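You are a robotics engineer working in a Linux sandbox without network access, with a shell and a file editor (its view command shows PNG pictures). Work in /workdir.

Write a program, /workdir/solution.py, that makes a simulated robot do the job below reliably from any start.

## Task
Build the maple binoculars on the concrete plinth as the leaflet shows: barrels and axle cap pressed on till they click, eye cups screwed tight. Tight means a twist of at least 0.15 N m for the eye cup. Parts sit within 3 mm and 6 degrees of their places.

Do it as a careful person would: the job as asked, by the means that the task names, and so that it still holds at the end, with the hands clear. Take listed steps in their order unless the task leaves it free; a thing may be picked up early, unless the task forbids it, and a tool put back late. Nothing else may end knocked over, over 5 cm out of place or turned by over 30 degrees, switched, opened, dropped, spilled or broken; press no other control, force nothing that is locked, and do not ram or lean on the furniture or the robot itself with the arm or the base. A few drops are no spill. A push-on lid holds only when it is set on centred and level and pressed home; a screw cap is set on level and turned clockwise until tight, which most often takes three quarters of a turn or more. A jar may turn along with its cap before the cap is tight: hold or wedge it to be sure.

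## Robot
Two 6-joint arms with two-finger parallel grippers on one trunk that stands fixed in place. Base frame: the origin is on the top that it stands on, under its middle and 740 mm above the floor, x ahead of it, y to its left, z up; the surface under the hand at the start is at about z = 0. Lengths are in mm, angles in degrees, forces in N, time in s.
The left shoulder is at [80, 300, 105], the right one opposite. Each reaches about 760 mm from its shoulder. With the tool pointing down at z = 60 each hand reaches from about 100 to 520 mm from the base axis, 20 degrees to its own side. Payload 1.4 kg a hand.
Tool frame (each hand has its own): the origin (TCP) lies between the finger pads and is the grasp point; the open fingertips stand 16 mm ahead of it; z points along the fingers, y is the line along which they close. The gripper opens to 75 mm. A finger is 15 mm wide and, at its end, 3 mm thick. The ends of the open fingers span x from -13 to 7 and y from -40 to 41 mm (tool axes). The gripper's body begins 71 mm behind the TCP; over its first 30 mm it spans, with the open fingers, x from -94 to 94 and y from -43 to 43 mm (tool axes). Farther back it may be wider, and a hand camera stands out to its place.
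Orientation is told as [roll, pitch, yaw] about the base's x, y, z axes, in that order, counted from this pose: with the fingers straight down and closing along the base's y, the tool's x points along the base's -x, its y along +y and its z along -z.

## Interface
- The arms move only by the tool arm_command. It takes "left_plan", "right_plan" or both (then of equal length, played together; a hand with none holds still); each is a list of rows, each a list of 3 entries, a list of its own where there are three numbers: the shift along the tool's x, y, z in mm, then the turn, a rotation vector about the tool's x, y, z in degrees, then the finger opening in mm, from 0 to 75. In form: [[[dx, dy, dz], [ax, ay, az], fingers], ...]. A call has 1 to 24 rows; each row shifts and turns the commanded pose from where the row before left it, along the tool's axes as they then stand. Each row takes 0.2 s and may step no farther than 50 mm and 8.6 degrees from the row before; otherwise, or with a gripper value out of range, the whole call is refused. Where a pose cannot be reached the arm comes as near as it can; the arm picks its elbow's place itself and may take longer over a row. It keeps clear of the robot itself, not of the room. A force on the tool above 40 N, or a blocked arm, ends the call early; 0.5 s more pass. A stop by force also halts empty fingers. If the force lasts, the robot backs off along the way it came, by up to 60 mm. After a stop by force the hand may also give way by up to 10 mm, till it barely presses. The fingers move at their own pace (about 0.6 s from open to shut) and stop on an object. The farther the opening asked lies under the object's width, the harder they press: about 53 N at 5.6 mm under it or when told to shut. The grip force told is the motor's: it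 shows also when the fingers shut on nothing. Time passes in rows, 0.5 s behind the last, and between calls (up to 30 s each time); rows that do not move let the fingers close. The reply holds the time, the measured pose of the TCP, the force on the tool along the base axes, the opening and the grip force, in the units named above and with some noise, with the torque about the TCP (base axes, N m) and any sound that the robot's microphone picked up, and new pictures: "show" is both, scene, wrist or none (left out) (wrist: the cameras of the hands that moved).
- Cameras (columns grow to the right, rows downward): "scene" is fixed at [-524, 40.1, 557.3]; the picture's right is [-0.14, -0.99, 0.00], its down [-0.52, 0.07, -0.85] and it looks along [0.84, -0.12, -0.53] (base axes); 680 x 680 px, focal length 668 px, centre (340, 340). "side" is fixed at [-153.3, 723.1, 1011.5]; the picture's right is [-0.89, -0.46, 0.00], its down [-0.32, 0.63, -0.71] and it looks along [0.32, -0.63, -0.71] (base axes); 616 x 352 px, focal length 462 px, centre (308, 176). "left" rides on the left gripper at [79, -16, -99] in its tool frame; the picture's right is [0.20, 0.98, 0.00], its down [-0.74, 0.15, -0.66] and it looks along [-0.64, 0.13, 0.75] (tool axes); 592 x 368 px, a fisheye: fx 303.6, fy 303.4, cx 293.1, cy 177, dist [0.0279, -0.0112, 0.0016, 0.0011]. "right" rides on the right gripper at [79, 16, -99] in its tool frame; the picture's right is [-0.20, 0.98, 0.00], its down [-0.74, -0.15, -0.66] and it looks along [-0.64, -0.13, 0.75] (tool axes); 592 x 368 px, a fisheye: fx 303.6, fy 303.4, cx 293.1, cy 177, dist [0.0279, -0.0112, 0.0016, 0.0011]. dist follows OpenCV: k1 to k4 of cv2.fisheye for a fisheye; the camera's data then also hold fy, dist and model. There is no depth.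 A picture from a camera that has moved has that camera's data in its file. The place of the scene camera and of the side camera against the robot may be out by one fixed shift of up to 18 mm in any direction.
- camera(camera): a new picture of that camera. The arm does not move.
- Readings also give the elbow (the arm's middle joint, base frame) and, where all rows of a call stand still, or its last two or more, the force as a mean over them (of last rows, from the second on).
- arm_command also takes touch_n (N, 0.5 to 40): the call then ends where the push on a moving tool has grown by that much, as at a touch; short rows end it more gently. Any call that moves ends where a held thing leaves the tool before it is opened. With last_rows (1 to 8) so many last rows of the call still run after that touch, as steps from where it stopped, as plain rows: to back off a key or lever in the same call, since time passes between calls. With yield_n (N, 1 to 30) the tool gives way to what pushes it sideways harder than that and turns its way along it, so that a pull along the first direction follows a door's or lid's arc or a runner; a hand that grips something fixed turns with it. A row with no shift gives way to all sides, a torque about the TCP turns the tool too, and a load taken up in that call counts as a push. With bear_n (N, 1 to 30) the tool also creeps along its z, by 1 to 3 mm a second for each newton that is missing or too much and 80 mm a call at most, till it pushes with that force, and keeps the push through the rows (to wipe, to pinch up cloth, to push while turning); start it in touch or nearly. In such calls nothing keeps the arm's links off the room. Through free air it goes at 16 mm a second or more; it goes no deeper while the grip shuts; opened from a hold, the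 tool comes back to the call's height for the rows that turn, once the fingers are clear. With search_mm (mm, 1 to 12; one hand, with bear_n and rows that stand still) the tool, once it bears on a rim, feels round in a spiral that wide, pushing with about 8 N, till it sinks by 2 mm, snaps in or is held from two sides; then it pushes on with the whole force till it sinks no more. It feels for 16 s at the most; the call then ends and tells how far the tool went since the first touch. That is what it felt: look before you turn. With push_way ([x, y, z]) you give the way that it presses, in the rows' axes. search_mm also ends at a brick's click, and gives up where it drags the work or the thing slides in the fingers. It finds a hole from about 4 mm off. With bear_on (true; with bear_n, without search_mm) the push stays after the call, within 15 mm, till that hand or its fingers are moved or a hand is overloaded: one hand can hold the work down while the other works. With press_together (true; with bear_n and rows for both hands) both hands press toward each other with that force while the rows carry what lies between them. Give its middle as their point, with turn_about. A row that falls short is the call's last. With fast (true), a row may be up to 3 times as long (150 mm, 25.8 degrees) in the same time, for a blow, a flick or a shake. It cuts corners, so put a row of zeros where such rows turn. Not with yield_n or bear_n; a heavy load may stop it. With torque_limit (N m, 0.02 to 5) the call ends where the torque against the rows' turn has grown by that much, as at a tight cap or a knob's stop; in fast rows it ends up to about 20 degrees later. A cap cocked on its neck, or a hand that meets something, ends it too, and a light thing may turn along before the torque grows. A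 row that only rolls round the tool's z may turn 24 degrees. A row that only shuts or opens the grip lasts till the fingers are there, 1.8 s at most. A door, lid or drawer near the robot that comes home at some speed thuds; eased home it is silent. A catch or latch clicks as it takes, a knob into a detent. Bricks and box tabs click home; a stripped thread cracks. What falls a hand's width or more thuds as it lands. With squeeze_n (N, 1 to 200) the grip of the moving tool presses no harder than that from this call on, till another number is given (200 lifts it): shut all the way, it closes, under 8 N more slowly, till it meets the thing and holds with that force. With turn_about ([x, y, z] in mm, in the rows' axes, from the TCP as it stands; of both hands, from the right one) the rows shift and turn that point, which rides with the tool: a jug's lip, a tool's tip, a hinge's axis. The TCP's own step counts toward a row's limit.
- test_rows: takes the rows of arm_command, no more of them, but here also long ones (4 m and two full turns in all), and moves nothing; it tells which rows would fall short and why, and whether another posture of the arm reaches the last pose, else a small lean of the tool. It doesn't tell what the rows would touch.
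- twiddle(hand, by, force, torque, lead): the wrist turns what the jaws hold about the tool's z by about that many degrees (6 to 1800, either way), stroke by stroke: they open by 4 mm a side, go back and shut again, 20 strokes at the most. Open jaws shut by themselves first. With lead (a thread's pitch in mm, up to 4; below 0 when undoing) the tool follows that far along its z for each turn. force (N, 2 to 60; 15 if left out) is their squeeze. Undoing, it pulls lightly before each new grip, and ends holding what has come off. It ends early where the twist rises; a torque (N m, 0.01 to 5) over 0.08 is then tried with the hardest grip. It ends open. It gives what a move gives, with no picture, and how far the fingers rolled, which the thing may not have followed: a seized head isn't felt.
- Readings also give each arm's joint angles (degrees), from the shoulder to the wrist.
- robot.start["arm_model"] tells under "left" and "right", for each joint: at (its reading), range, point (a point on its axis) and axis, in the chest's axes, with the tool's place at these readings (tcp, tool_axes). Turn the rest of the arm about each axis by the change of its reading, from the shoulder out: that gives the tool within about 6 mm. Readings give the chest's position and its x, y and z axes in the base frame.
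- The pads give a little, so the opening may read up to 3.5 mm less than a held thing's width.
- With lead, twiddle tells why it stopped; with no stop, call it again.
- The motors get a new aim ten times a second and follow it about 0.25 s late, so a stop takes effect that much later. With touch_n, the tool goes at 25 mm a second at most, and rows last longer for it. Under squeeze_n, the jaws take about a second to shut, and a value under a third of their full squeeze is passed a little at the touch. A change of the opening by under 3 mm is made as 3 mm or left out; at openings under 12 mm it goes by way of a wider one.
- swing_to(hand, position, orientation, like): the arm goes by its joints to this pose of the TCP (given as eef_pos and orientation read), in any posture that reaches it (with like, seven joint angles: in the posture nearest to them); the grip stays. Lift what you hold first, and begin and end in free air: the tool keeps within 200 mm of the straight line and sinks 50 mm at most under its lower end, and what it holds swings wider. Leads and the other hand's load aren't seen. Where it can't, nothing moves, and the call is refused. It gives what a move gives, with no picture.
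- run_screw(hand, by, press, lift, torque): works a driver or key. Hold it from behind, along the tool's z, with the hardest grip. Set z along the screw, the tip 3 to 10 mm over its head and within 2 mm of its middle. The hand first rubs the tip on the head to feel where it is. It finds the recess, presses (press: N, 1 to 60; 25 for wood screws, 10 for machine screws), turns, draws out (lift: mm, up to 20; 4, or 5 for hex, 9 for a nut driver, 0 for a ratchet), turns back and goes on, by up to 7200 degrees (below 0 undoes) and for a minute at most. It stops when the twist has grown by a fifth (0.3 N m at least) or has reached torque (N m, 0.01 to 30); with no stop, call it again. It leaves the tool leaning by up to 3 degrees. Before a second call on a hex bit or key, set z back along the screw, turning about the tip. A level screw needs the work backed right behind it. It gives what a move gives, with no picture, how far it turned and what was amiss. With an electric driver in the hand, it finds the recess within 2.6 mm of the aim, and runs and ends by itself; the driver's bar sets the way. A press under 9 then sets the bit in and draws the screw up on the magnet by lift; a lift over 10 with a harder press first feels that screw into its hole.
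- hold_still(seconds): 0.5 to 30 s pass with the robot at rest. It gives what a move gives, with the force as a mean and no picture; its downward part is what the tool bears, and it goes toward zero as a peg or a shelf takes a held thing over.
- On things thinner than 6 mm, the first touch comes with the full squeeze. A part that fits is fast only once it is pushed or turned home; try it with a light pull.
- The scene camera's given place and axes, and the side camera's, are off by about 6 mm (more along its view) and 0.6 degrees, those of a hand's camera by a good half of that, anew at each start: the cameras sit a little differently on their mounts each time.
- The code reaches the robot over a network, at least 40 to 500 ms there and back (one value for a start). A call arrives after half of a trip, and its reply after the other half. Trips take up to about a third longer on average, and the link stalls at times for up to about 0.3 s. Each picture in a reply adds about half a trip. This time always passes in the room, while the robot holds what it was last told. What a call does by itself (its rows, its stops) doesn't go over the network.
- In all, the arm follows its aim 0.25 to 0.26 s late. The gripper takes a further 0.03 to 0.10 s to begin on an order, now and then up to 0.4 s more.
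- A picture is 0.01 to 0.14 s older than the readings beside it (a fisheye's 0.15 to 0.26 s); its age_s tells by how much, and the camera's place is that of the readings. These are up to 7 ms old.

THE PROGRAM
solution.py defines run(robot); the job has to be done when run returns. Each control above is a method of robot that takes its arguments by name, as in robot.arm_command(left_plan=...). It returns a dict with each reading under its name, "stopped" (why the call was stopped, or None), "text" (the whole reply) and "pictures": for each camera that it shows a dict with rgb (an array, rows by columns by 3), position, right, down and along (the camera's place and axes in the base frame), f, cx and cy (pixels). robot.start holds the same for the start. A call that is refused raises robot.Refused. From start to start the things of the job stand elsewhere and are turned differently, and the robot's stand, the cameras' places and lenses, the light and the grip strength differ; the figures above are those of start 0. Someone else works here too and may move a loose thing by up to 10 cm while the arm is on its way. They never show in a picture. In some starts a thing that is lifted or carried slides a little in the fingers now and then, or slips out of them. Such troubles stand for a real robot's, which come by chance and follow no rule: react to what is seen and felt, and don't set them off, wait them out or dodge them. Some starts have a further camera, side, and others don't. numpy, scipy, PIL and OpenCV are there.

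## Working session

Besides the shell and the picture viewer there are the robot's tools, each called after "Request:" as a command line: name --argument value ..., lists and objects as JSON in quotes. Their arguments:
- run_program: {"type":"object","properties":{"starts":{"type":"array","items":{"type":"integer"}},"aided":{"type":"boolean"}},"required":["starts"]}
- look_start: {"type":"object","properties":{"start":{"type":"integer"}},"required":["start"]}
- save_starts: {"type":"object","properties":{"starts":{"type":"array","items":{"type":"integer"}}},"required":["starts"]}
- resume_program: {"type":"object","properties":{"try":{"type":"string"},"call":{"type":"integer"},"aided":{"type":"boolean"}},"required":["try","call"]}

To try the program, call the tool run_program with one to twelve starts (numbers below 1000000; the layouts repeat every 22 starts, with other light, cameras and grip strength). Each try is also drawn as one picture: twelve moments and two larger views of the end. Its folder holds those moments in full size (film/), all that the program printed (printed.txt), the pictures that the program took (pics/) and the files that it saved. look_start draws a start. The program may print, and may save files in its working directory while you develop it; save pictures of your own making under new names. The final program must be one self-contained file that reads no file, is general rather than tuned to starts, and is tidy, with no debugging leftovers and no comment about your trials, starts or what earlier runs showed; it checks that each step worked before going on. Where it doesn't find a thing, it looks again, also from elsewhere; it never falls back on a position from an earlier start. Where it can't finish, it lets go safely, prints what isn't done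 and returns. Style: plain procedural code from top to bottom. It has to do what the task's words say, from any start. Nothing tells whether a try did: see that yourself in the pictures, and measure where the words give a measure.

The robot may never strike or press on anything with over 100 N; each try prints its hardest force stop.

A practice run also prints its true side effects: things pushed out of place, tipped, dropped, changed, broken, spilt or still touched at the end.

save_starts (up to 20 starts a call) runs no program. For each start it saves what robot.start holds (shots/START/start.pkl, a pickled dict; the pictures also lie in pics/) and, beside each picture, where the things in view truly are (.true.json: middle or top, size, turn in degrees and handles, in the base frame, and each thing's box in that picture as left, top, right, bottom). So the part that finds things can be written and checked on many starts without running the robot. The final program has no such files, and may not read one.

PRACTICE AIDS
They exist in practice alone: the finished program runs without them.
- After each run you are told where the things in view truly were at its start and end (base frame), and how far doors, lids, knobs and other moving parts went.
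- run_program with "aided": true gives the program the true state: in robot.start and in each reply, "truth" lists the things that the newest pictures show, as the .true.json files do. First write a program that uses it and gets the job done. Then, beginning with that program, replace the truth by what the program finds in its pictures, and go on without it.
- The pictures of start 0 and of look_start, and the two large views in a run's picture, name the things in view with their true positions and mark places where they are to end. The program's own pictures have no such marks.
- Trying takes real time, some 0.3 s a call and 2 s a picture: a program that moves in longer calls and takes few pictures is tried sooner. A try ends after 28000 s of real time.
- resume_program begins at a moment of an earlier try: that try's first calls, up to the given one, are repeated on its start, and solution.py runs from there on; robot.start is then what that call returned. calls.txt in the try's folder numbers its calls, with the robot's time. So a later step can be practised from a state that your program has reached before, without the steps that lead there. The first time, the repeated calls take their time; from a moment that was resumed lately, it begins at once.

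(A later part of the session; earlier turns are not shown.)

```bash
cd /workdir; cat src/5_move*; cat src/2_arm*
```

```text
# ---------------------------------------------------------------- keeping clear

BOARD_WIDTH, BOARD_LENGTH, BOARD_LEAN = 422, 303, 30
BOARD = shape("grey", [solid(0, BOARD_LENGTH + 4, 1, x=(0, 30), y=BOARD_WIDTH / 2)])
STAND = shape("grey", [solid(0, 60, 1, x=(40, 192), y=BOARD_WIDTH / 2), solid(60, 200, 1, x=(120, 192), y=BOARD_WIDTH / 2)])
POST = shape("grey", [solid(0, 40, 54), solid(40, 90, 44)])
POLE = shape("grey", [solid(0, 600, 30)])
ARM_BASE = shape("grey", [solid(0, 6, 5, x=(-45, 45), y=100), solid(6, 150, 50)])
KEEP_OUT = [solid(0, 60, 55, y=72), solid(60, 85, 44, y=72), solid(85, 165, 68)]  # the robot goes no nearer to an arm's base
OWN_CIRCLE = 300  # no wall stands this near to an arm's base
TALLEST_PART = 78
ROOM = 14  # kept round the hand and what it carries on their way


def fixture(form, pose):
    return Record(form=form, pose=pose, holder=None, built=True)


def held_by(arm):
    return next((part for part in job.parts if part.holder is arm), None)


def arm_balls(arm, joints, opening, laden=True):
    """Centres, radii, and the number of those that go with the hand, for an array of postures."""
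    poses = chain(true_base(arm), joints)
    hand = arm.balls[:, :4] + np.outer(arm.balls[:, 4], [0, opening / 2, 0, 0])
    part = held_by(arm)
    if part and laden:
        hand = np.vstack([hand, np.c_[apply(mount(arm) @ part.pose, part.form.balls[:, :3]), part.form.balls[:, 3]]])
    groups = [(6, hand)] + list(LINK_BALLS.items())
    return (np.concatenate([apply(poses[:, link], balls[:, :3]) for link, balls in groups], 1),
            np.concatenate([balls[:, 3] for _, balls in groups]), len(hand))


def clearance(arm, joints, opening, ignore=(), laden=True):
    """For each posture, the least room between the arm and all else; 40 stands for plenty."""
    centres, radii, in_hand = arm_balls(arm, joints, opening, laden)
    room = np.minimum(centres[..., 2] - radii + np.where(radii < 6, 8, 0), 40)
    to_wall = (job.walls[:, 2] - centres[..., :2] @ job.walls[:, :2].T).min(-1)
    room = np.minimum(room, np.maximum(to_wall, OWN_CIRCLE - norm(centres[..., :2] - arm.base[:2, 3], axis=-1)) - radii)
    own = centres[:, :in_hand, None] - centres[:, None, in_hand:in_hand + len(LINK_BALLS[1]):2]
    room[:, :in_hand] = np.minimum(room[:, :in_hand], norm(own, axis=-1).min(-1) - radii[:in_hand] - 45)
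    as_read = arm_balls(arm, joints - arm.error[ZERO], opening, False)
    bare = as_read[0][:, :as_read[2]] - arm.error[:3]
    allowed = np.min([distance_to(KEEP_OUT, bare - each.base[:3, 3]) for each in job.arms.values()]
                     + [distance_to(POST.layers, bare) - 8], 0)
    room[:, :as_read[2]] = np.minimum(room[:, :as_read[2]], allowed - radii[:as_read[2]])
    squares = (centres ** 2).sum(-1)
    for thing in job.parts + job.fixtures + job.leaflet + job.planned:
        if thing.holder or any(thing is other for other in ignore):
            continue
        middle = apply(thing.pose, thing.form.middle)
        near = squares - 2 * centres @ middle + middle @ middle < (thing.form.size + radii + 30) ** 2
        if thing.form is ARM_BASE and norm(thing.pose[:3, 3] - arm.base[:3, 3]) < 1:
            near[:, in_hand:] = False
        if near.any():
            distance = distance_to(thing.form.layers, apply(inv(thing.pose), centres[near]))
            radius = radii[np.nonzero(near)[1]]
            room[near] = np.minimum(room[near], distance - radius - (0 if thing.built else np.minimum(radius / 2, 5)))
    other = other_arm(arm)
    far, far_radii, _ = arm_balls(other, other.rest[None], 75, False)
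    far, far_radii, big = far[0, far_radii > 3], far_radii[far_radii > 3], radii > 3
    apart = np.sqrt(np.abs(squares[:, big, None] - 2 * centres[:, big] @ far.T + (far ** 2).sum(1))) - far_radii
    room[:, big] = np.minimum(room[:, big], apart.min(-1) - radii[big] - 40)
    return room.min(1)


def lowest(arm, joints):
    """For each posture, the height of the lowest point of the hand and what it carries."""
    centres, radii, in_hand = arm_balls(arm, joints, 75)
    return (centres[:, :in_hand, 2] - radii[:in_hand]).min(1)


def other_arm(arm):
    return next(other for other in job.arms.values() if other is not arm)


STRIDE = np.array([3.5, 3.5, 3.5, 6, 6, 7.5])  # degrees of each joint for a row


def between(start, end, pace=1.0):
    """The postures from start (left out) to end, at most pace strides apart."""
    count = int(np.abs((end - start) / STRIDE).max() / pace) + 1
    return np.linspace(start, end, count + 1)[1:]


def route(arm, start, goal, opening):
    """Postures that lead from start to goal without touching anything, above the loose parts where the ends allow."""
    at_ends = clearance(arm, np.array([start, goal]), opening)
    floor = min(TALLEST_PART + 5, lowest(arm, np.array([start, goal])).min() - 5)

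    def clear(a, b):
        for pace in (2, 0.35):
            path = between(a, b, pace)
            off_ends = [np.abs((path - end) / STRIDE).max(1) for end in (start, goal)]
            need = np.min([np.full(len(path), ROOM)] + [room - 2 + off for room, off in zip(at_ends, off_ends)], 0)
            if lowest(arm, path).min() < floor or (clearance(arm, path, opening) < need).any():
                return False
        return True

    if clear(start, goal):
        return [goal]
    leaving, arriving = [], []
    for scatter in (1, 2, 4, 7):
        share = job.random.uniform(-0.1, 1.1, (150, 1)).clip(0, 1)
        stops = start + share * (goal - start) + scatter * (
            job.random.normal(size=(150, 6)) * [3, 5, 5, 6, 5, 8] + [0, -5, 0, 0, 0, 0])
        stops = stops[(slack(arm, stops) > 4) & (lowest(arm, stops) > floor)]
        stops = stops[clearance(arm, stops, opening) > ROOM + 5] if len(stops) else stops
        for stop in sorted(stops, key=lambda s: norm((s - start) / STRIDE) + norm((s - goal) / STRIDE))[:25]:
            from_start, to_goal = clear(start, stop), clear(stop, goal)
            if from_start and to_goal:
                return [stop, goal]
            leaving += [stop] * from_start
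            arriving += [stop] * to_goal
        pairs = sorted(itertools.product(leaving, arriving), key=lambda pair: norm((pair[0] - pair[1]) / STRIDE))
        for first, second in pairs[:25]:
            if clear(first, second):
                return [first, second, goal]
    raise Trouble(f"the {arm.name} arm finds no free way")


# ---------------------------------------------------------------- moving

# A command has to lead a joint: by its friction, by more of that for each N m of load, and by its sag for each N m.
RUB, DRAG, SAG = range(3)
LEAD_MEAN = np.array([[0.6, 0.5, 0.5, 1.25, 1.15, 0.9], [0, 0.14, 0.14, 0, 0, 0], [0, -0.04, -0.04, -0.15, 0, 0]])
LEAD_SPREAD = np.array([[0.1, 0.1, 0.1, 0.2, 0.2, 0.15], [0, 0.02, 0.02, 0, 0, 0], [0, 0.02, 0.02, 0.15, 0.15, 0]])

# A joint cannot be led by less than a few tenths of a degree. A short pulse beyond KICK moves it by smaller steps.
KICK = np.array([0.95, 1.0, 1.0, 1.7, 1.6, 1.2])
KICK_YIELD = 0.45  # degrees of movement for each degree of pulse
KICK_SCATTER = np.array([0.5, 0.5, 0.5, 0.25, 0.17, 0.17])  # as a share of the step
JOINTS = np.arange(6)
DRIFT_ROWS = 30  # after so many rows their sum may no longer be the commanded pose


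def take_readings(reply):
    """Follows the joint readings, less the give of the links. Pictures set them more finely."""
    for arm in job.arms.values():
        arm.angles = list(reply[arm.name + "_joint angles"])
        angles = np.delete(arm.angles, 2) - [0, 0, 0, 0, 90, 0]
        angles[[0, 4, 5]] *= -np.sign(arm.base[1, 3])
        arm.strain = np.zeros(6) if arm.aim is None else arm.aim - angles
        arm.read = arm.read + (angles - GIVE * arm.strain) - arm.told
        arm.told, arm.width = angles - GIVE * arm.strain, reply[arm.name + "_gripper_width"]
    job.heard += str(reply.get("heard") or "")
    return reply


def anchor(arm):
    """Rows count from the commanded pose, which is unknown after a stop and drifts on long ways. This sets it anew."""
    aim = rest_aim(arm, posture(arm))
    pose = chain(arm.base, aim)[6]
    level = pose @ DOWN
    angles = [np.arctan2(level[2, 1], level[2, 2]), -np.arcsin(level[2, 0]), np.arctan2(level[1, 0], level[0, 0])]
    try:
        reply = job.robot.swing_to(hand=arm.name, position=pose[:3, 3].tolist(),
                                   orientation=(np.array(angles) / DEG).tolist(), like=arm.angles)
    except job.robot.Refused:
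        if arm.aim is None:
            arm.aim, arm.sent, arm.rows = aim, pose, DRIFT_ROWS + 1
        return
    arm.aim, arm.sent, arm.rows = aim, pose, 0
    take_readings(reply)


def command(arm, aims, opening=None, **options):
    """Plays commanded joint angles as rows, then sets a new opening. Where it ends early, arm.aim is None.

    The rows are rounded as the robot rounds them, so that their sum stays its commanded pose.
    """
    if arm.aim is None:
        anchor(arm)
    aims, rows = list(np.clip(aims, LOWEST + 0.2, HIGHEST - 0.2)), []
    for start, end in zip([arm.aim] + aims, aims):
        step = gap(arm.sent, chain(arm.base, end)[6])
        count = int(max(norm(step[:3]) / 44, norm(step[3:]) / 8)) + 1
        for pose in chain(arm.base, np.linspace(start, end, count + 1)[1:])[:, 6]:
            step = inv(arm.sent) @ pose
            rows.append([step[:3, 3].round(1).tolist(), rotvec(step).round(2).tolist(), arm.opening])
            arm.sent = arm.sent @ nudge(np.eye(4), np.ravel(rows[-1][:2]))
    if opening is not None:
        arm.opening = float(np.clip(opening, 0, 75))
        rows.append([[0, 0, 0], [0, 0, 0], arm.opening])
    arm.rows += len(rows)
    for first in range(0, len(rows), 24):
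        arm.aim = None
        reply = job.robot.arm_command(**{arm.name + "_plan": rows[first:first + 24]}, **options)
        if reply["stopped"] or any("out of reach" in key for key in reply):
            break
        arm.aim = aims[-1]
    return take_readings(reply)


def rest_aim(arm, joints):
    """The command under which the joints stand unstrained in this true posture."""
    return joints - joint_error(arm, joints - arm.error[ZERO]) + arm.lead[SAG] * loads(joints)


def friction(arm, joints):
    """How far a command has to lead each joint to keep it moving."""
    return arm.lead[RUB] + arm.lead[DRAG] * np.abs(loads(joints))


def leading(arm, path):
    """The commands that lead the joints through true postures, and the way that each joint went last."""
    before, way, aims = posture(arm), np.zeros(6), []
    for point in path:
        moving = np.abs(point - before) > 0.02
        way, before = np.where(moving, np.sign(point - before), way), np.where(moving, point, before)
        aims.append(rest_aim(arm, before) + way * friction(arm, before))
    return aims, way


def drive(arm, path, **options):
    """Moves through true postures and eases off at the end."""
    aims, way = leading(arm, path)
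    command(arm, aims + aims[-1:] * 2 + [rest_aim(arm, path[-1])], **options)
    return way


def learn_lead(arm, way, miss):
    """A Kalman update of the arm's leads, from how far the joints that went this way have fallen short."""
    load = loads(arm.read)
    rates = np.hstack([np.diag(way), np.diag(way * np.abs(load)), np.diag(np.abs(way) * load)])
    doubt = arm.lead_doubt + np.diag(LEAD_SPREAD.ravel() ** 2) / 200
    gain = doubt @ rates.T @ inv(rates @ doubt @ rates.T + 0.3 ** 2 * np.eye(6))
    arm.lead += (gain @ np.clip(miss, -0.8, 0.8)).reshape(3, 6)
    arm.lead_doubt = doubt - gain @ rates @ doubt


def free_move(arm, path):
    """A move that meets nothing, and so shows how far the joints lag."""
    if arm.rows > DRIFT_ROWS:
        anchor(arm)
    start = posture(arm)
    way = drive(arm, path)
    if arm.aim is None:
        raise Trouble(f"the {arm.name} arm was stopped on its way")
    learn_lead(arm, way * (way * (path[-1] - start) > 1), path[-1] - posture(arm))


def travel(arm, goal):
    path, start = [], posture(arm)
    for stop in route(arm, start, goal, max(arm.width, 0 if held_by(arm) else arm.opening)):
        ease = np.linspace(0, 1, int(1.3 * len(between(start, stop))) + 2)[1:, None]
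        path += list(start + (stop - start) * (1 - np.cos(np.pi * ease)) / 2)
        start = stop
    free_move(arm, path)


def glide(arm, joints, point, goal, pace):
    """Postures, pace mm apart, that take a point of the hand (a pose in the tool's axes) straight to a goal.

    Where a joint is at its limit, the hand leans instead.
    """
    base, weights, path = true_base(arm), np.array([1, 1, 1, 0.7, 0.7, 0.7]), []
    low, high = LOWEST + 1.7 + arm.error[ZERO], HIGHEST - 1.7 + arm.error[ZERO]
    start = chain(base, joints)[6] @ point
    step = gap(start, goal)
    for share in np.linspace(0, 1, int(max(norm(step[:3]), 2 * norm(step[3:])) / pace) + 2)[1:]:
        for _ in range(4):
            poses = chain(base, joints)
            now = poses[6] @ point
            miss = gap(now, nudge(start, share * step)) * weights
            rates = jacobian(poses, now[:3, 3]) * weights[:, None]
            for _ in range(2):
                change = np.linalg.solve(rates.T @ rates + 0.05 * np.eye(6), rates.T @ miss)
                rates = rates * ~(((joints >= high) & (change > 0)) | ((joints <= low) & (change < 0)))
            joints = np.clip(joints + np.clip(change, -5, 5), low, high)
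        path.append(joints)


def inch(arm, change):
    """A small step of some joints."""
    read, start, way = arm.read, posture(arm), np.sign(change)
    end = rest_aim(arm, start + change)
    if np.abs(change).max() > 0.8:
        drive(arm, [start + change * (np.abs(change) > 0.4)])
        return
    rows = (way > 0).astype(int), JOINTS
    pulse = way * (arm.kick[rows] + arm.lead[DRAG] * np.abs(loads(start))) + change / KICK_YIELD
    command(arm, [rest_aim(arm, start) + pulse, end, end])
    arm.read = np.where((way == 0) & (np.abs(arm.read - read) < 0.15), read, arm.read)
    short = np.clip(way * (start + change - posture(arm)), -0.3, 0.3)
    arm.kick[rows] = np.clip(arm.kick[rows] + 0.4 * short / KICK_YIELD, KICK - 0.6, KICK + 0.6)


JOINT_SETS = grid(*[(0, 1)] * 6)[1:]


def amend(arm, now, goal, weights):
    """Inches a pose that goes with the hand towards its goal, by the set of joints that promises most."""
    if arm.rows > DRIFT_ROWS:
        anchor(arm)
    miss = weights @ gap(now, goal)
    rates = weights @ jacobian(chain(true_base(arm), posture(arm)), now[:3, 3])
    used = rates * JOINT_SETS[:, None]
    changes = np.linalg.solve(used.transpose(0, 2, 1) @ used + 0.1 * np.eye(6), (miss @ used)[..., None])[..., 0]
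    scatter = (0.06 * JOINT_SETS + KICK_SCATTER * np.minimum(np.abs(changes), 0.6)) * norm(rates, axis=0)
    beyond = slack(arm, posture(arm) + changes) < min(1.7, slack(arm, posture(arm)) - 0.01)
    caution = 0.7 if norm(miss) < 2.5 else 0.2
    inch(arm, changes[np.argmin(norm(miss - changes @ rates.T, axis=1) ** 2 + caution * norm(scatter, axis=1) ** 2 + 100 * beyond)])


def settle(arm, point, goal, weights, tries=10):
    """Inches a point of the hand (a pose in the tool's axes) to its goal. Gives the weighted miss that is left."""
    for attempt in range(tries + 1):
        now = tool_pose(arm) @ point
        miss = norm(weights @ gap(now, goal))
        if miss < 1 + 0.025 * attempt ** 2 or attempt == tries:
            return miss
        amend(arm, now, goal, weights)


def relax(arm):
    command(arm, [rest_aim(arm, posture(arm))] * 2)


def set_fingers(arm, opening):
    command(arm, [rest_aim(arm, posture(arm))], opening)


def look(arm, searching=False):
    """Takes a picture with the hand's camera. It corrects the known parts' poses and, when searching, the list of parts."""
    view = new_view(job.robot.camera(camera=arm.name)["pictures"][arm.name], arm.name)
    arm.read = view.read
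    if searching:
        read_view(view)
    else:
        absorb(view)
    return view


# ---------------------------------------------------------------- the arms

JOINT_AXES = (2, 1, 1, 1, 0, 2)
LINKS = [shift(), shift(20, 0, 105.1), shift(0, 0, 264), shift(-60, 0, 245.05), shift(0, 0, 74), shift()]
TOOL = shift(44, 0, 166.3)
DOWN = turn(1, 180)
LOWEST = np.array([-148, -88, 26, -88, -88, -118])  # a straighter elbow than this cannot be steered
HIGHEST = np.array([148, 118, 175, 88, 88, 118])

STIFFNESS = np.array([1.4, 1.4, 1.4, 0.175, 0.175, 0.175])  # N m for each degree that a joint trails its command
GIVE = np.array([0.35, 0.05, 0.04, 0.07, 0.11, 0.1])  # and how far the link then trails its reading

# What lies between an arm's readings and its true pose: where its base stands, the joints' zeros,
# their sag under load, a rest that is new in each picture, and how the camera sits on its mount.
ERRORS = 30
BASE, ZERO, FLEX, JITTER, MOUNT = (slice(i, i + 6) for i in range(0, ERRORS, 6))
ERROR_MEAN = np.r_[np.zeros(12), 0, 0.05, 0, 0.57, 1.0, 0, np.zeros(12)]
ERROR_SPREAD = np.array([6, 6, 6, 0.5, 0.5, 0.01,
                         1, 1, 1.5, 2.5, 2.5, 2.5,
                         0.01, 0.06, 0.1, 0.3, 0.5, 0.01,
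                         0.06, 0.04, 0.05, 0.1, 0.1, 0.1,
                         2, 2, 2, 0.35, 0.35, 0.35])


def chain(base, joints):
    """The poses of the six links and of the tool, for one posture or an array of them."""
    poses = []
    for j, (link, axis) in enumerate(zip(LINKS, JOINT_AXES)):
        base = base @ link @ turn(axis, joints[..., j])
        poses.append(base)
    return np.stack(poses + [base @ TOOL], -3)


def solve(base, tool):
    """The joint angles for a tool pose, or for an array of them; NaN where the arm is too short."""
    wrist = inv(base) @ tool @ inv(TOOL)
    x, y, z = (wrist[..., i, 3] for i in range(3))
    swivel = np.arctan2(y, x) / DEG
    hand = turn(2, -swivel) @ wrist
    pitch = np.arctan2(hand[..., 0, 2], hand[..., 2, 2]) % (2 * np.pi)
    out = np.hypot(x, y) - 20 - 74 * np.sin(pitch)
    up = z - 105.1 - 74 * np.cos(pitch)
    upper, fore = 264, np.hypot(60, 245.05)
    cosine = (out ** 2 + up ** 2 - upper ** 2 - fore ** 2) / (2 * upper * fore)
    bend = np.arccos(np.where(np.abs(cosine) <= 1, cosine, np.nan))
    shoulder = np.arctan2(out, up) - np.arctan2(fore * np.sin(bend), upper + fore * cosine)
    elbow = bend + np.arctan2(60, 245.05)
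    return np.stack([swivel * DEG, shoulder, elbow, pitch - shoulder - elbow,
                     np.arcsin(-np.clip(hand[..., 1, 2], -1, 1)),
                     np.arctan2(hand[..., 1, 0], hand[..., 1, 1])], -1) / DEG


def joint_axes(poses):
    return np.stack([poses[..., j, :3, axis] for j, axis in enumerate(JOINT_AXES)], -2)


def jacobian(poses, point):
    """How a point on the hand shifts and turns for a degree of each joint."""
    axes = joint_axes(poses)
    return np.vstack([np.cross(axes, point - poses[:6, :3, 3]).T * DEG, axes.T])


def loads(joints):
    """The torque of the arm's weight on each joint, in N m."""
    poses = chain(np.eye(4), joints)
    at = poses[..., :6, :3, 3]
    hand = (poses[..., 5, :, :] @ [8, 0, 70, 1])[..., None, :3]
    centres = np.concatenate([(at[..., :4, :] + at[..., 1:5, :]) / 2, at[..., 4:5, :], hand], -2)
    weights = 9.81 * np.array([0, 1.2, 1.0, 0.4, 0.4, 0.6])[:, None]
    carried = np.triu(np.ones((6, 6)))
    moments = carried @ (centres * weights) - at * (carried @ weights)
    return (np.cross(moments, -UP) * joint_axes(poses)).sum(-1) / 1000


def true_base(arm):
    return nudge(arm.base, arm.error[BASE])


def joint_error(arm, read):
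    return arm.error[ZERO] + arm.error[FLEX] * loads(read) + arm.error[JITTER]


def posture(arm):
    """The joint angles as they truly stand."""
    return arm.read + joint_error(arm, arm.read)


def tool_pose(arm, joints=None):
    return chain(true_base(arm), posture(arm) if joints is None else joints)[..., 6, :, :]


def mount(arm):
    return nudge(arm.mount, arm.error[MOUNT])


def slack(arm, joints):
    """How far the postures are from the nearest joint limit."""
    read = joints - arm.error[ZERO]
    return np.nan_to_num(np.minimum(read - LOWEST, HIGHEST - read).min(-1), nan=-99)


def pointing(yaw, tilt):
    """The tool with level closing line, its fingers leaning by tilt towards the heading yaw."""
    return turn(2, yaw) @ turn(1, -np.asarray(tilt)) @ DOWN


# ---------------------------------------------------------------- the shape of the hand

# Cuts through a finger: z, x of its back, and its inner and outer face counted from the half opening.
FINGER = np.array([(16, -5.5, 0, 2.7), (-10.8, -29, 1.2, 7.6), (-33, -48, 2.1, 16.7), (-58, -80, 3, 27)])
FINGER_FRONT = 7
PINCH = shift(0.7, 0, 10)  # the point between the pads that is put on a part's axis


def convex(corners):
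    return Record(corners=corners, faces=np.unique(ConvexHull(corners).equations.round(4), axis=0))


def finger_piece(cuts, side):
    return convex(np.vstack([grid([back, FINGER_FRONT], [side * inner, side * outer], [z])
                             for z, back, inner, outer in cuts]))


FINGER_PIECES = [(side, finger_piece(cuts, side)) for side in (-1, 1) for cuts in (FINGER[:2], FINGER[1:])]
HAND_PIECES = FINGER_PIECES + [(0, convex(grid([-10, 14], [-66, 66], [-100, -58])))]


def balls_along(start, end, radius, side=0, spacing=None):
    """Rows of x, y, z, radius, and the share of the half opening by which they move along y."""
    count = int(np.ceil(norm(np.subtract(end, start)) / (spacing or radius))) + 1
    return np.c_[np.linspace(start, end, count), np.tile([radius, side], (count, 1))]


def finger_balls(side):
    rows = []
    for z in (14.6, 11, 6, 0, -7, -15, -25, -36, -48, -58):
        back, inner, outer = (np.interp(-z, -FINGER[:, 0], FINGER[:, i]) for i in (1, 2, 3))
        radius, y = (outer - inner) / 2, side * (outer + inner) / 2
        rows.append(balls_along((back + radius, y, z), (FINGER_FRONT - radius, y, z), radius, side, 2 * radius + 1.5))
    return np.vstack(rows)


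def hand_balls(camera):
    body = [balls_along((-72, y, -80), (-8, y, -80), 24, side=y / 41, spacing=32) for y in (-22, -7, 7, 22)]
    return np.vstack([finger_balls(-1), finger_balls(1)] + body + [
        balls_along((-44, 0, -120), (-44, 0, -166), 42), balls_along(camera, camera, 22),
        balls_along((0, camera[1], -130), (60, camera[1], -112), 14, spacing=20)])


LINK_BALLS = {1: balls_along((0, 0, 70), (0, 0, 230), 40),
              2: np.vstack([balls_along((0, 0, 0), (-55, 0, 25), 60), balls_along((-60, 0, 65), (-60, 0, 245), 40)]),
              3: np.vstack([balls_along((0, 0, 37), (0, 0, 74), 40), balls_along((-35, 0, 74), (-60, 0, 74), 38)])}
```

```bash
cd /workdir; cat dev/t7.py; cat dev/hooks.py; grep -v "stops so far" runs/040_start63/printed.txt | head -50
```

```text
_run=run
def run(robot):
    import sys,time;sys.path.insert(0,'/workdir/dev');import hooks
    g=globals();H=hooks.install(g,robot);H.max_calls=1800;H.budget=16
    seed=int(abs(sum(robot.start['right_joint angles']))*1000+np.asarray(robot.start['pictures']['right']['rgb']).sum())%2**31;R=np.random.default_rng(seed)
    F=Record(bias=None,drop=set(R.choice([0,2,6,7,9,10,11,12,13,14,15],1,replace=False)));H.say('FAULTS',F.drop)
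    f_seat,f_engage,f_put=seat,engage,put_on
    def seat2(step):
        p,d=f_seat(step);return (p if F.bias is None else shift(*F.bias)@p),d
    def engage2(arm,step,spin):
        if R.random()<(0.1 if step.number<9 else 0.25):
            a=R.uniform(0,6.28);F.bias=R.uniform(1.4,2.0)*np.array([np.cos(a),np.sin(a)]);H.say('BIAS',F.bias)
        try: return f_engage(arm,step,spin)
        finally: F.bias=None
    def put2(arm,step):
        if step.number in F.drop:
            F.drop.discard(step.number);H.say('DROP',step.name,'from',world_pose(held_by(arm))[:3,3]);set_fingers(arm,min(arm.width+8,75));set_fingers(arm,0)
        return f_put(arm,step)
    g.update(seat=seat2,engage=engage2,put_on=put2)
    try: _run(H.P)
    except hooks.Budget as e: print(e)
    except Exception: hooks.out(hooks.traceback.format_exc());print(hooks.traceback.format_exc()[-160:])
    H.snap('end');H.finish()
"""Development hooks: wraps functions of the solution's namespace for logging. Not part of the final program."""
import sys,pickle,time,json,os,traceback;sys.path.insert(0,'/workdir/dev')
from dv import *
import types,builtins
class Budget(Exception): pass
class NS:
    def __init__(s,g): s.__dict__=g
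def out(*a): print(*a,file=open('log.txt','a'))
class Proxy:
    def __init__(s,robot): s._r=robot;s.start=robot.start;s.n=0;s.pics=0;s.clock=robot.start.get('clock',0);s.last=robot.start;s.rgb=None;s.notes=[];s.truth=None
    def __getattr__(s,name):
        f=getattr(s._r,name)
        if name=='Refused': return f
        def call(**kw):
            s.n+=1
            try: r=f(**kw)
            except Exception as e: out('   #%d %s REFUSED %s'%(s.n,name,e));s.notes.append('#%d refused %s'%(s.n,str(e)[:80]));raise
            pickle.dump((s.n,name,kw,{k:v for k,v in r.items() if k!='pictures'}),open('log.pkl','ab'))
            if 'clock' in r: s.clock=r['clock'];s.last=r
            if name=='camera': s.pics+=1;s.pic=list(r['pictures'].values())[0];s.rgb=s.pic['rgb'];s.truth=r.get('truth')
            ex=[l for l in r['text'].split('\n') if l and not l.startswith(('left_','right_','clock','chest','right joints','left joints','picture','Picture','truth','stops so far'))]
            if name not in('camera',) and (ex or r['stopped']):
                t='#%d %s %s'%(s.n,r['stopped'] or '',' | '.join(ex)[:300]);out('   !!',t)
                if ('leant' in t or r['stopped']) and 'torque grew' not in t: s.notes.append(t[:70])
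            return r
        return call
SKIP=('robot','mishaps')
def install(g,robot,save=True,trace=()):
    S=NS(g);P=Proxy(robot);t0=time.time();H=types.SimpleNamespace(S=S,P=P,tag='',looks=0,verbose=True,out=out,depth=0)
    def say(*a): out('[%d]'%P.n+' '*H.depth,*a)
    H.say=say
    def snap(name):
        d={k:v for k,v in vars(S.job).items() if k not in SKIP}
        forms={id(v):k for k,v in list(S.SHAPES.items())+[(k,v) for k,v in g.items() if isinstance(v,types.SimpleNamespace) and hasattr(v,'layers')]}
        class Pk(pickle.Pickler):
            def persistent_id(s,o): return forms.get(id(o))
        os.makedirs('st',exist_ok=True);Pk(open(f'st/{P.n:04d}_{name}.pkl','wb')).dump((P.n,d))
    H.snap=snap
    def load(path):
        class Un(pickle.Unpickler):
            def persistent_load(s,k): return S.SHAPES.get(k) or g[k]
        n,d=Un(open(glob.glob('/workdir/runs/'+path+'*')[0],'rb')).load();vars(S.job).clear();vars(S.job).update(d);S.job.robot=P;P.n=n;S.job.mishaps=(S.Trouble,P.Refused,ValueError,IndexError,TypeError)
        for t in S.job.fixtures+S.job.leaflet: t.built=True
        for t in S.job.steps: vars(t).setdefault('meant',None)
        for k,v in dict(tried=[],last_grip=np.eye(4),last_place=None,planned=[],heard='',missed=[]).items(): vars(S.job).setdefault(k,v)
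        for a in S.job.arms.values():
            a.balls=S.hand_balls(a.mount[:3,3]);vars(a).setdefault('rows',99);vars(a.view).setdefault('doubted',{})
            if hasattr(a,'lead') and len(a.lead)==4: a.aim=None;del a.lead
            if not hasattr(a,'lead'): a.lead=S.LEAD_MEAN.copy();a.lead_doubt=np.diag(S.LEAD_SPREAD.ravel()**2);a.sent=None if a.aim is None else S.chain(a.base,a.aim)[6];a.kick=np.array([S.KICK,S.KICK])
    H.load=load
    def resume():
        def miss(p):
            run,name=p.split('/st/');r=[x[3] for x in log(run) if x[0]<=int(name[:4]) and 'right_joint angles' in x[3]][-1]
            return sum(np.abs(np.subtract(r[k],robot.start[k])).sum() for k in('right_joint angles','left_joint angles'))
        p=min(open('/workdir/dev/resume.txt').read().split(),key=miss);out('resumed',p,miss(p));load(p);S.take_readings(robot.start)
    H.resume=resume
    look=g['look']
    def look2(arm,*a,**k):
        H.looks+=1
        if P.n>H.max_calls: raise Budget('dev calls')
        if save:
            pre=dict(arm=arm.name,strain=arm.strain,width=arm.width,errors={n:a_.error.copy() for n,a_ in S.job.arms.items()},doubt=S.job.doubt.astype(np.float32),call=P.n+1,
                     parts=[{**vars(p),'form':None,'holder':p.holder and p.holder.name} for p in S.job.parts],mounts={n:a_.mount for n,a_ in S.job.arms.items()})
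        h=S.held_by(arm);hp=h and h.pose
        v=look(arm,*a,**k)
        if save:
            os.makedirs('ov',exist_ok=True);pre['pic']={k:x for k,x in P.pic.items() if k!='rgb'};pre['png']=cv2.imencode('.png',P.rgb)[1];pre['truth']=P.truth
            pickle.dump(pre,open('ov/%04d.pkl'%P.n,'wb'))
            im=overlay(S,v,P.rgb,1.5);cv2.putText(im,'%d %s %s'%(P.n,arm.name,H.tag),(3,14),0,.5,(0,255,255));cv2.imwrite('ov/%04d.jpg'%P.n,im,[1,90])
        t=''
        if h:
            M=np.kron(np.eye(2),S.mount(arm)[:3,:3]);t='HELD lost'
            if h.number in v.seen: t='HELD %d%% step %s'%(100*v.seen[h.number].share,M@v.seen[h.number].step)+(' SLID' if S.norm(S.gap(hp,h.pose))>1e-9 else '')
        if H.verbose: say('look',arm.name[0],len(S.job.parts),t,' '.join('%s%d:%.0f'%(q.name.split()[-1][:3],q.number,100*v.seen[q.number].share) for q in S.job.parts if q.number in v.seen and (q.built or q.number==0 or S.norm(v.seen[q.number].pose[:3,3])<200)))
        return v
    g['look']=look2
    def parts():
        for q in sorted(S.job.parts,key=lambda q:q.name): w=S.world_pose(q);out('   ',q.number,q.name,w[:3,3],'slant %.1f'%S.slant(w),'yaw %.0f'%S.heading(w[:,2 if S.slant(w)>45 else 0]),'built'*q.built)
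    H.parts=parts
    def wrap(name,before=None,after=None,snapshot=False):
        if name not in g: return
        f=g[name]
        def w(*a,**k):
            if snapshot: snap(name)
            if before: say(name,before(*a,**k))
            H.depth+=1
            try: r=f(*a,**k)
            finally: H.depth-=1
            if after: say(name,'->',after(r,*a,**k))
            return r
        g[name]=w
    H.wrap=wrap
    def rel(arm):
        p=S.held_by(arm);st=getattr(H,'step',None)
        if not p or not st: return ''
        pl,d=S.seat(st);e=S.gap(pl,S.world_pose(p));w=S.world_pose(p);A=cam_axes(arm,pl)
        return 'al/ac %s over-top %.1f over-seat %.1f tilt %s yaw %.1f F %s w %.1f'%(A@e[:2],e[2]-d,e[2],A@w[:2,2]/S.DEG,S.off_seat(p,st)[3],P.last[arm.name+'_force'],arm.width)
    def cam_axes(arm,pl):
        u=S.unit((pl-S.tool_pose(arm)@S.mount(arm))[:2,3]);return np.array([u,[-u[1],u[0]]])
    H.rel=rel
    def st(arm,step,*a,**k): H.step=step;H.tag=step.name;return step.name
    def pk(grip):
        arm,part=grip.arm,grip.part;H.tag='pick '+part.name;H.step=None;T=part.pose@grip.tool
        return '%s %s%d at %s slant %.0f w %.0f cost %.1f tilt %.0f q %s -> %s slant %.0f q %s'%(arm.name,part.name,part.number,part.pose[:2,3].round(),S.slant(part.pose),grip.width,grip.cost,-np.arcsin(T[2,0])/S.DEG,S.solve(S.true_base(arm),T).round(),grip.goal[:3,3].round(),S.slant(grip.goal),S.solve(S.true_base(arm),grip.goal@grip.tool).round())
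    wrap('pick',pk,lambda r,grip:'width %.1f in hand off plan %s'%(grip.arm.width,S.gap(S.inv(grip.tool),S.in_hand(grip.part))),True)
    wrap('move_nearer',lambda step,part:part.name,lambda r,step,part:'%s %s slant %.1f'%(r,part.pose[:3,3],S.slant(part.pose)),True)
    wrap('carry_out',lambda step:'=== %d %s cpu %.0f real %.0f'%(step.number,step.name,time.process_time(),time.time()-t0),lambda r,step:'PLACED %s %s slant %.1f'%(step.name,S.off_seat(step.part,step),S.slant(step.part.pose)) if r else '',True)
    wrap('push_along',lambda p:'%s %s'%(p.part.name,p.part.pose[:2,3]),lambda r,p:'F %s'%P.last[S.job.working.name+'_force'],True)
    H.push=lambda r:r and '%s cost %.0f tip %s track %s q %s tilt %.0f'%(r.arm.name,r.cost,((r.part.pose@r.tool@[.7,0,16,1])[:3]-r.part.pose[:3,3]).round(),r.track[:2].round(),S.solve(S.true_base(r.arm),r.part.pose@r.tool).round(),180-S.slant(r.part.pose@r.tool));wrap('best_push',None,lambda r,part:H.push(r));wrap('level_out',None,lambda r,arm,goal:rel(arm))
    wrap('best_move',None,lambda r,step,part:r and 'cost %.1f onward %.1f'%(r.cost,r.onward_cost))
    f_anchor=g['anchor']
    def anchor(arm):
        q=arm.told.copy();st=arm.strain.copy();f_anchor(arm)
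        if S.norm(arm.told-q)>.35: say('anchor moved',arm.told-q,'strain',st,'->',arm.strain)
    g['anchor']=anchor
    wrap('label_sign',None,lambda r,v:'%.1f'%r)
    wrap('screw_tight',lambda p:'',None,True);wrap('best_stroke',None,lambda r,p:'%s tilt %d yaws %s cost %.1f'%(r.arm.name,r.tilt,r.yaws[[0,-1]],r.cost))
    wrap('turn_through',None,lambda r,arm,p:'%s Tz %s w %.1f grip %s z %.2f'%(r,[x for n,x in H.tz if n>=P.n-H.since(arm)],arm.width,P.last[arm.name+'_grip_force'],[S.off_seat(s.part,s)[2] for s in S.job.steps if s.part][-1]))
    H.tz=[];f_cmd=g['command'];H.t0=0
    def command(arm,aims,*a,**k):
        if 'torque_limit' in k: H.tz=[]
        r=f_cmd(arm,aims,*a,**k);H.tz.append((P.n,r[arm.name+'_wrist_torque'][2]));return r
    g['command']=command;H.since=lambda arm:999
    wrap('find_on_guides',None,lambda r,arm,step,part:'%.2f %s'%(r,S.off_seat(part,step)));wrap('finish',lambda:'')
    wrap('search',lambda *a,**k:str(S.lacking()));wrap('set_aside',lambda a:'',None,True);wrap('survey',None,lambda r:(H.parts(),'')[1])
    H.budget=10;H.max_calls=2000
    def print2(*a):
        say('PRINT',*a);builtins.print(P.n,*a)
        if isinstance(sys.exc_info()[1],(ValueError,IndexError,TypeError)): out(traceback.format_exc())
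        if 'Trying again' in str(a[0]):
            H.budget-=1
            if H.budget==0: raise Budget('dev budget')
    g['print']=print2
    wrap('put_on',st,None,True)
    wrap('engage',st,lambda r,arm,*a,**k:rel(arm),True)
    wrap('line_up',None,lambda r,arm,step,spin,o:'PECK want %s got %s yaw %.2f %.2f'%(*[cam_axes(arm,S.seat(step)[0])@S.seat(step)[0][:2,:2]@x[:2] for x in(o,r)],o[3],r[3]))
    for n in('dip','slide_home','press'): wrap(n,None,lambda r,arm,*a,**k:rel(arm)+' %s'%(r or ''))
    f_settle=g['settle']
    def settle(arm,point,goal,weights,*a,**k):
        n=P.n;m0=S.gap(S.tool_pose(arm)@point,goal);r=f_settle(arm,point,goal,weights,*a,**k)
        say('settle %d steps'%(P.n-n),m0,'->',S.gap(S.tool_pose(arm)@point,goal),'%.1f'%r);return r
    g['settle']=settle
    f_inch=g['inch']
    def inch(arm,change,*a,**k):
        q=arm.read.copy();kk=arm.kick.copy();r=f_inch(arm,change,*a,**k)
        pickle.dump((P.n,H.tag,q,kk,change,arm.read-q,arm.lead.copy()),open('inch.pkl','ab'));return r
    g['inch']=inch
    f_amend=g['amend']
    def amend(arm,now,goal,weights):
        q=arm.read.copy();f_amend(arm,now,goal,weights)
        if H.verbose>1: say('  amend',S.gap(now,goal),'%.1f'%S.norm(weights@S.gap(now,goal)),'dq',arm.read-q)
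    g['amend']=amend;H.step=None
    def finish():
        builtins.print('calls',P.n,'looks',H.looks,'real %.0f cpu %.0f'%(time.time()-t0,time.process_time()),P.notes[:4])
    H.finish=finish
    return H
59 Trying again: the barrel is not where it was.
103 Trying again: the lens hood has slipped out.
514 Trying again: the bridge does not go on.
698 Trying again: the bridge does not go on.
872 Trying again: the yoke is not where it was.
1462 Trying again: the axle cap does not go on.
1552 Trying again: the short eyepiece is not where it was.
1802 dev calls
calls 1802 looks 475 real 4232 cpu 109 ['#905 stopped in row 3 (right hand): the force on the tool passed its l']
```

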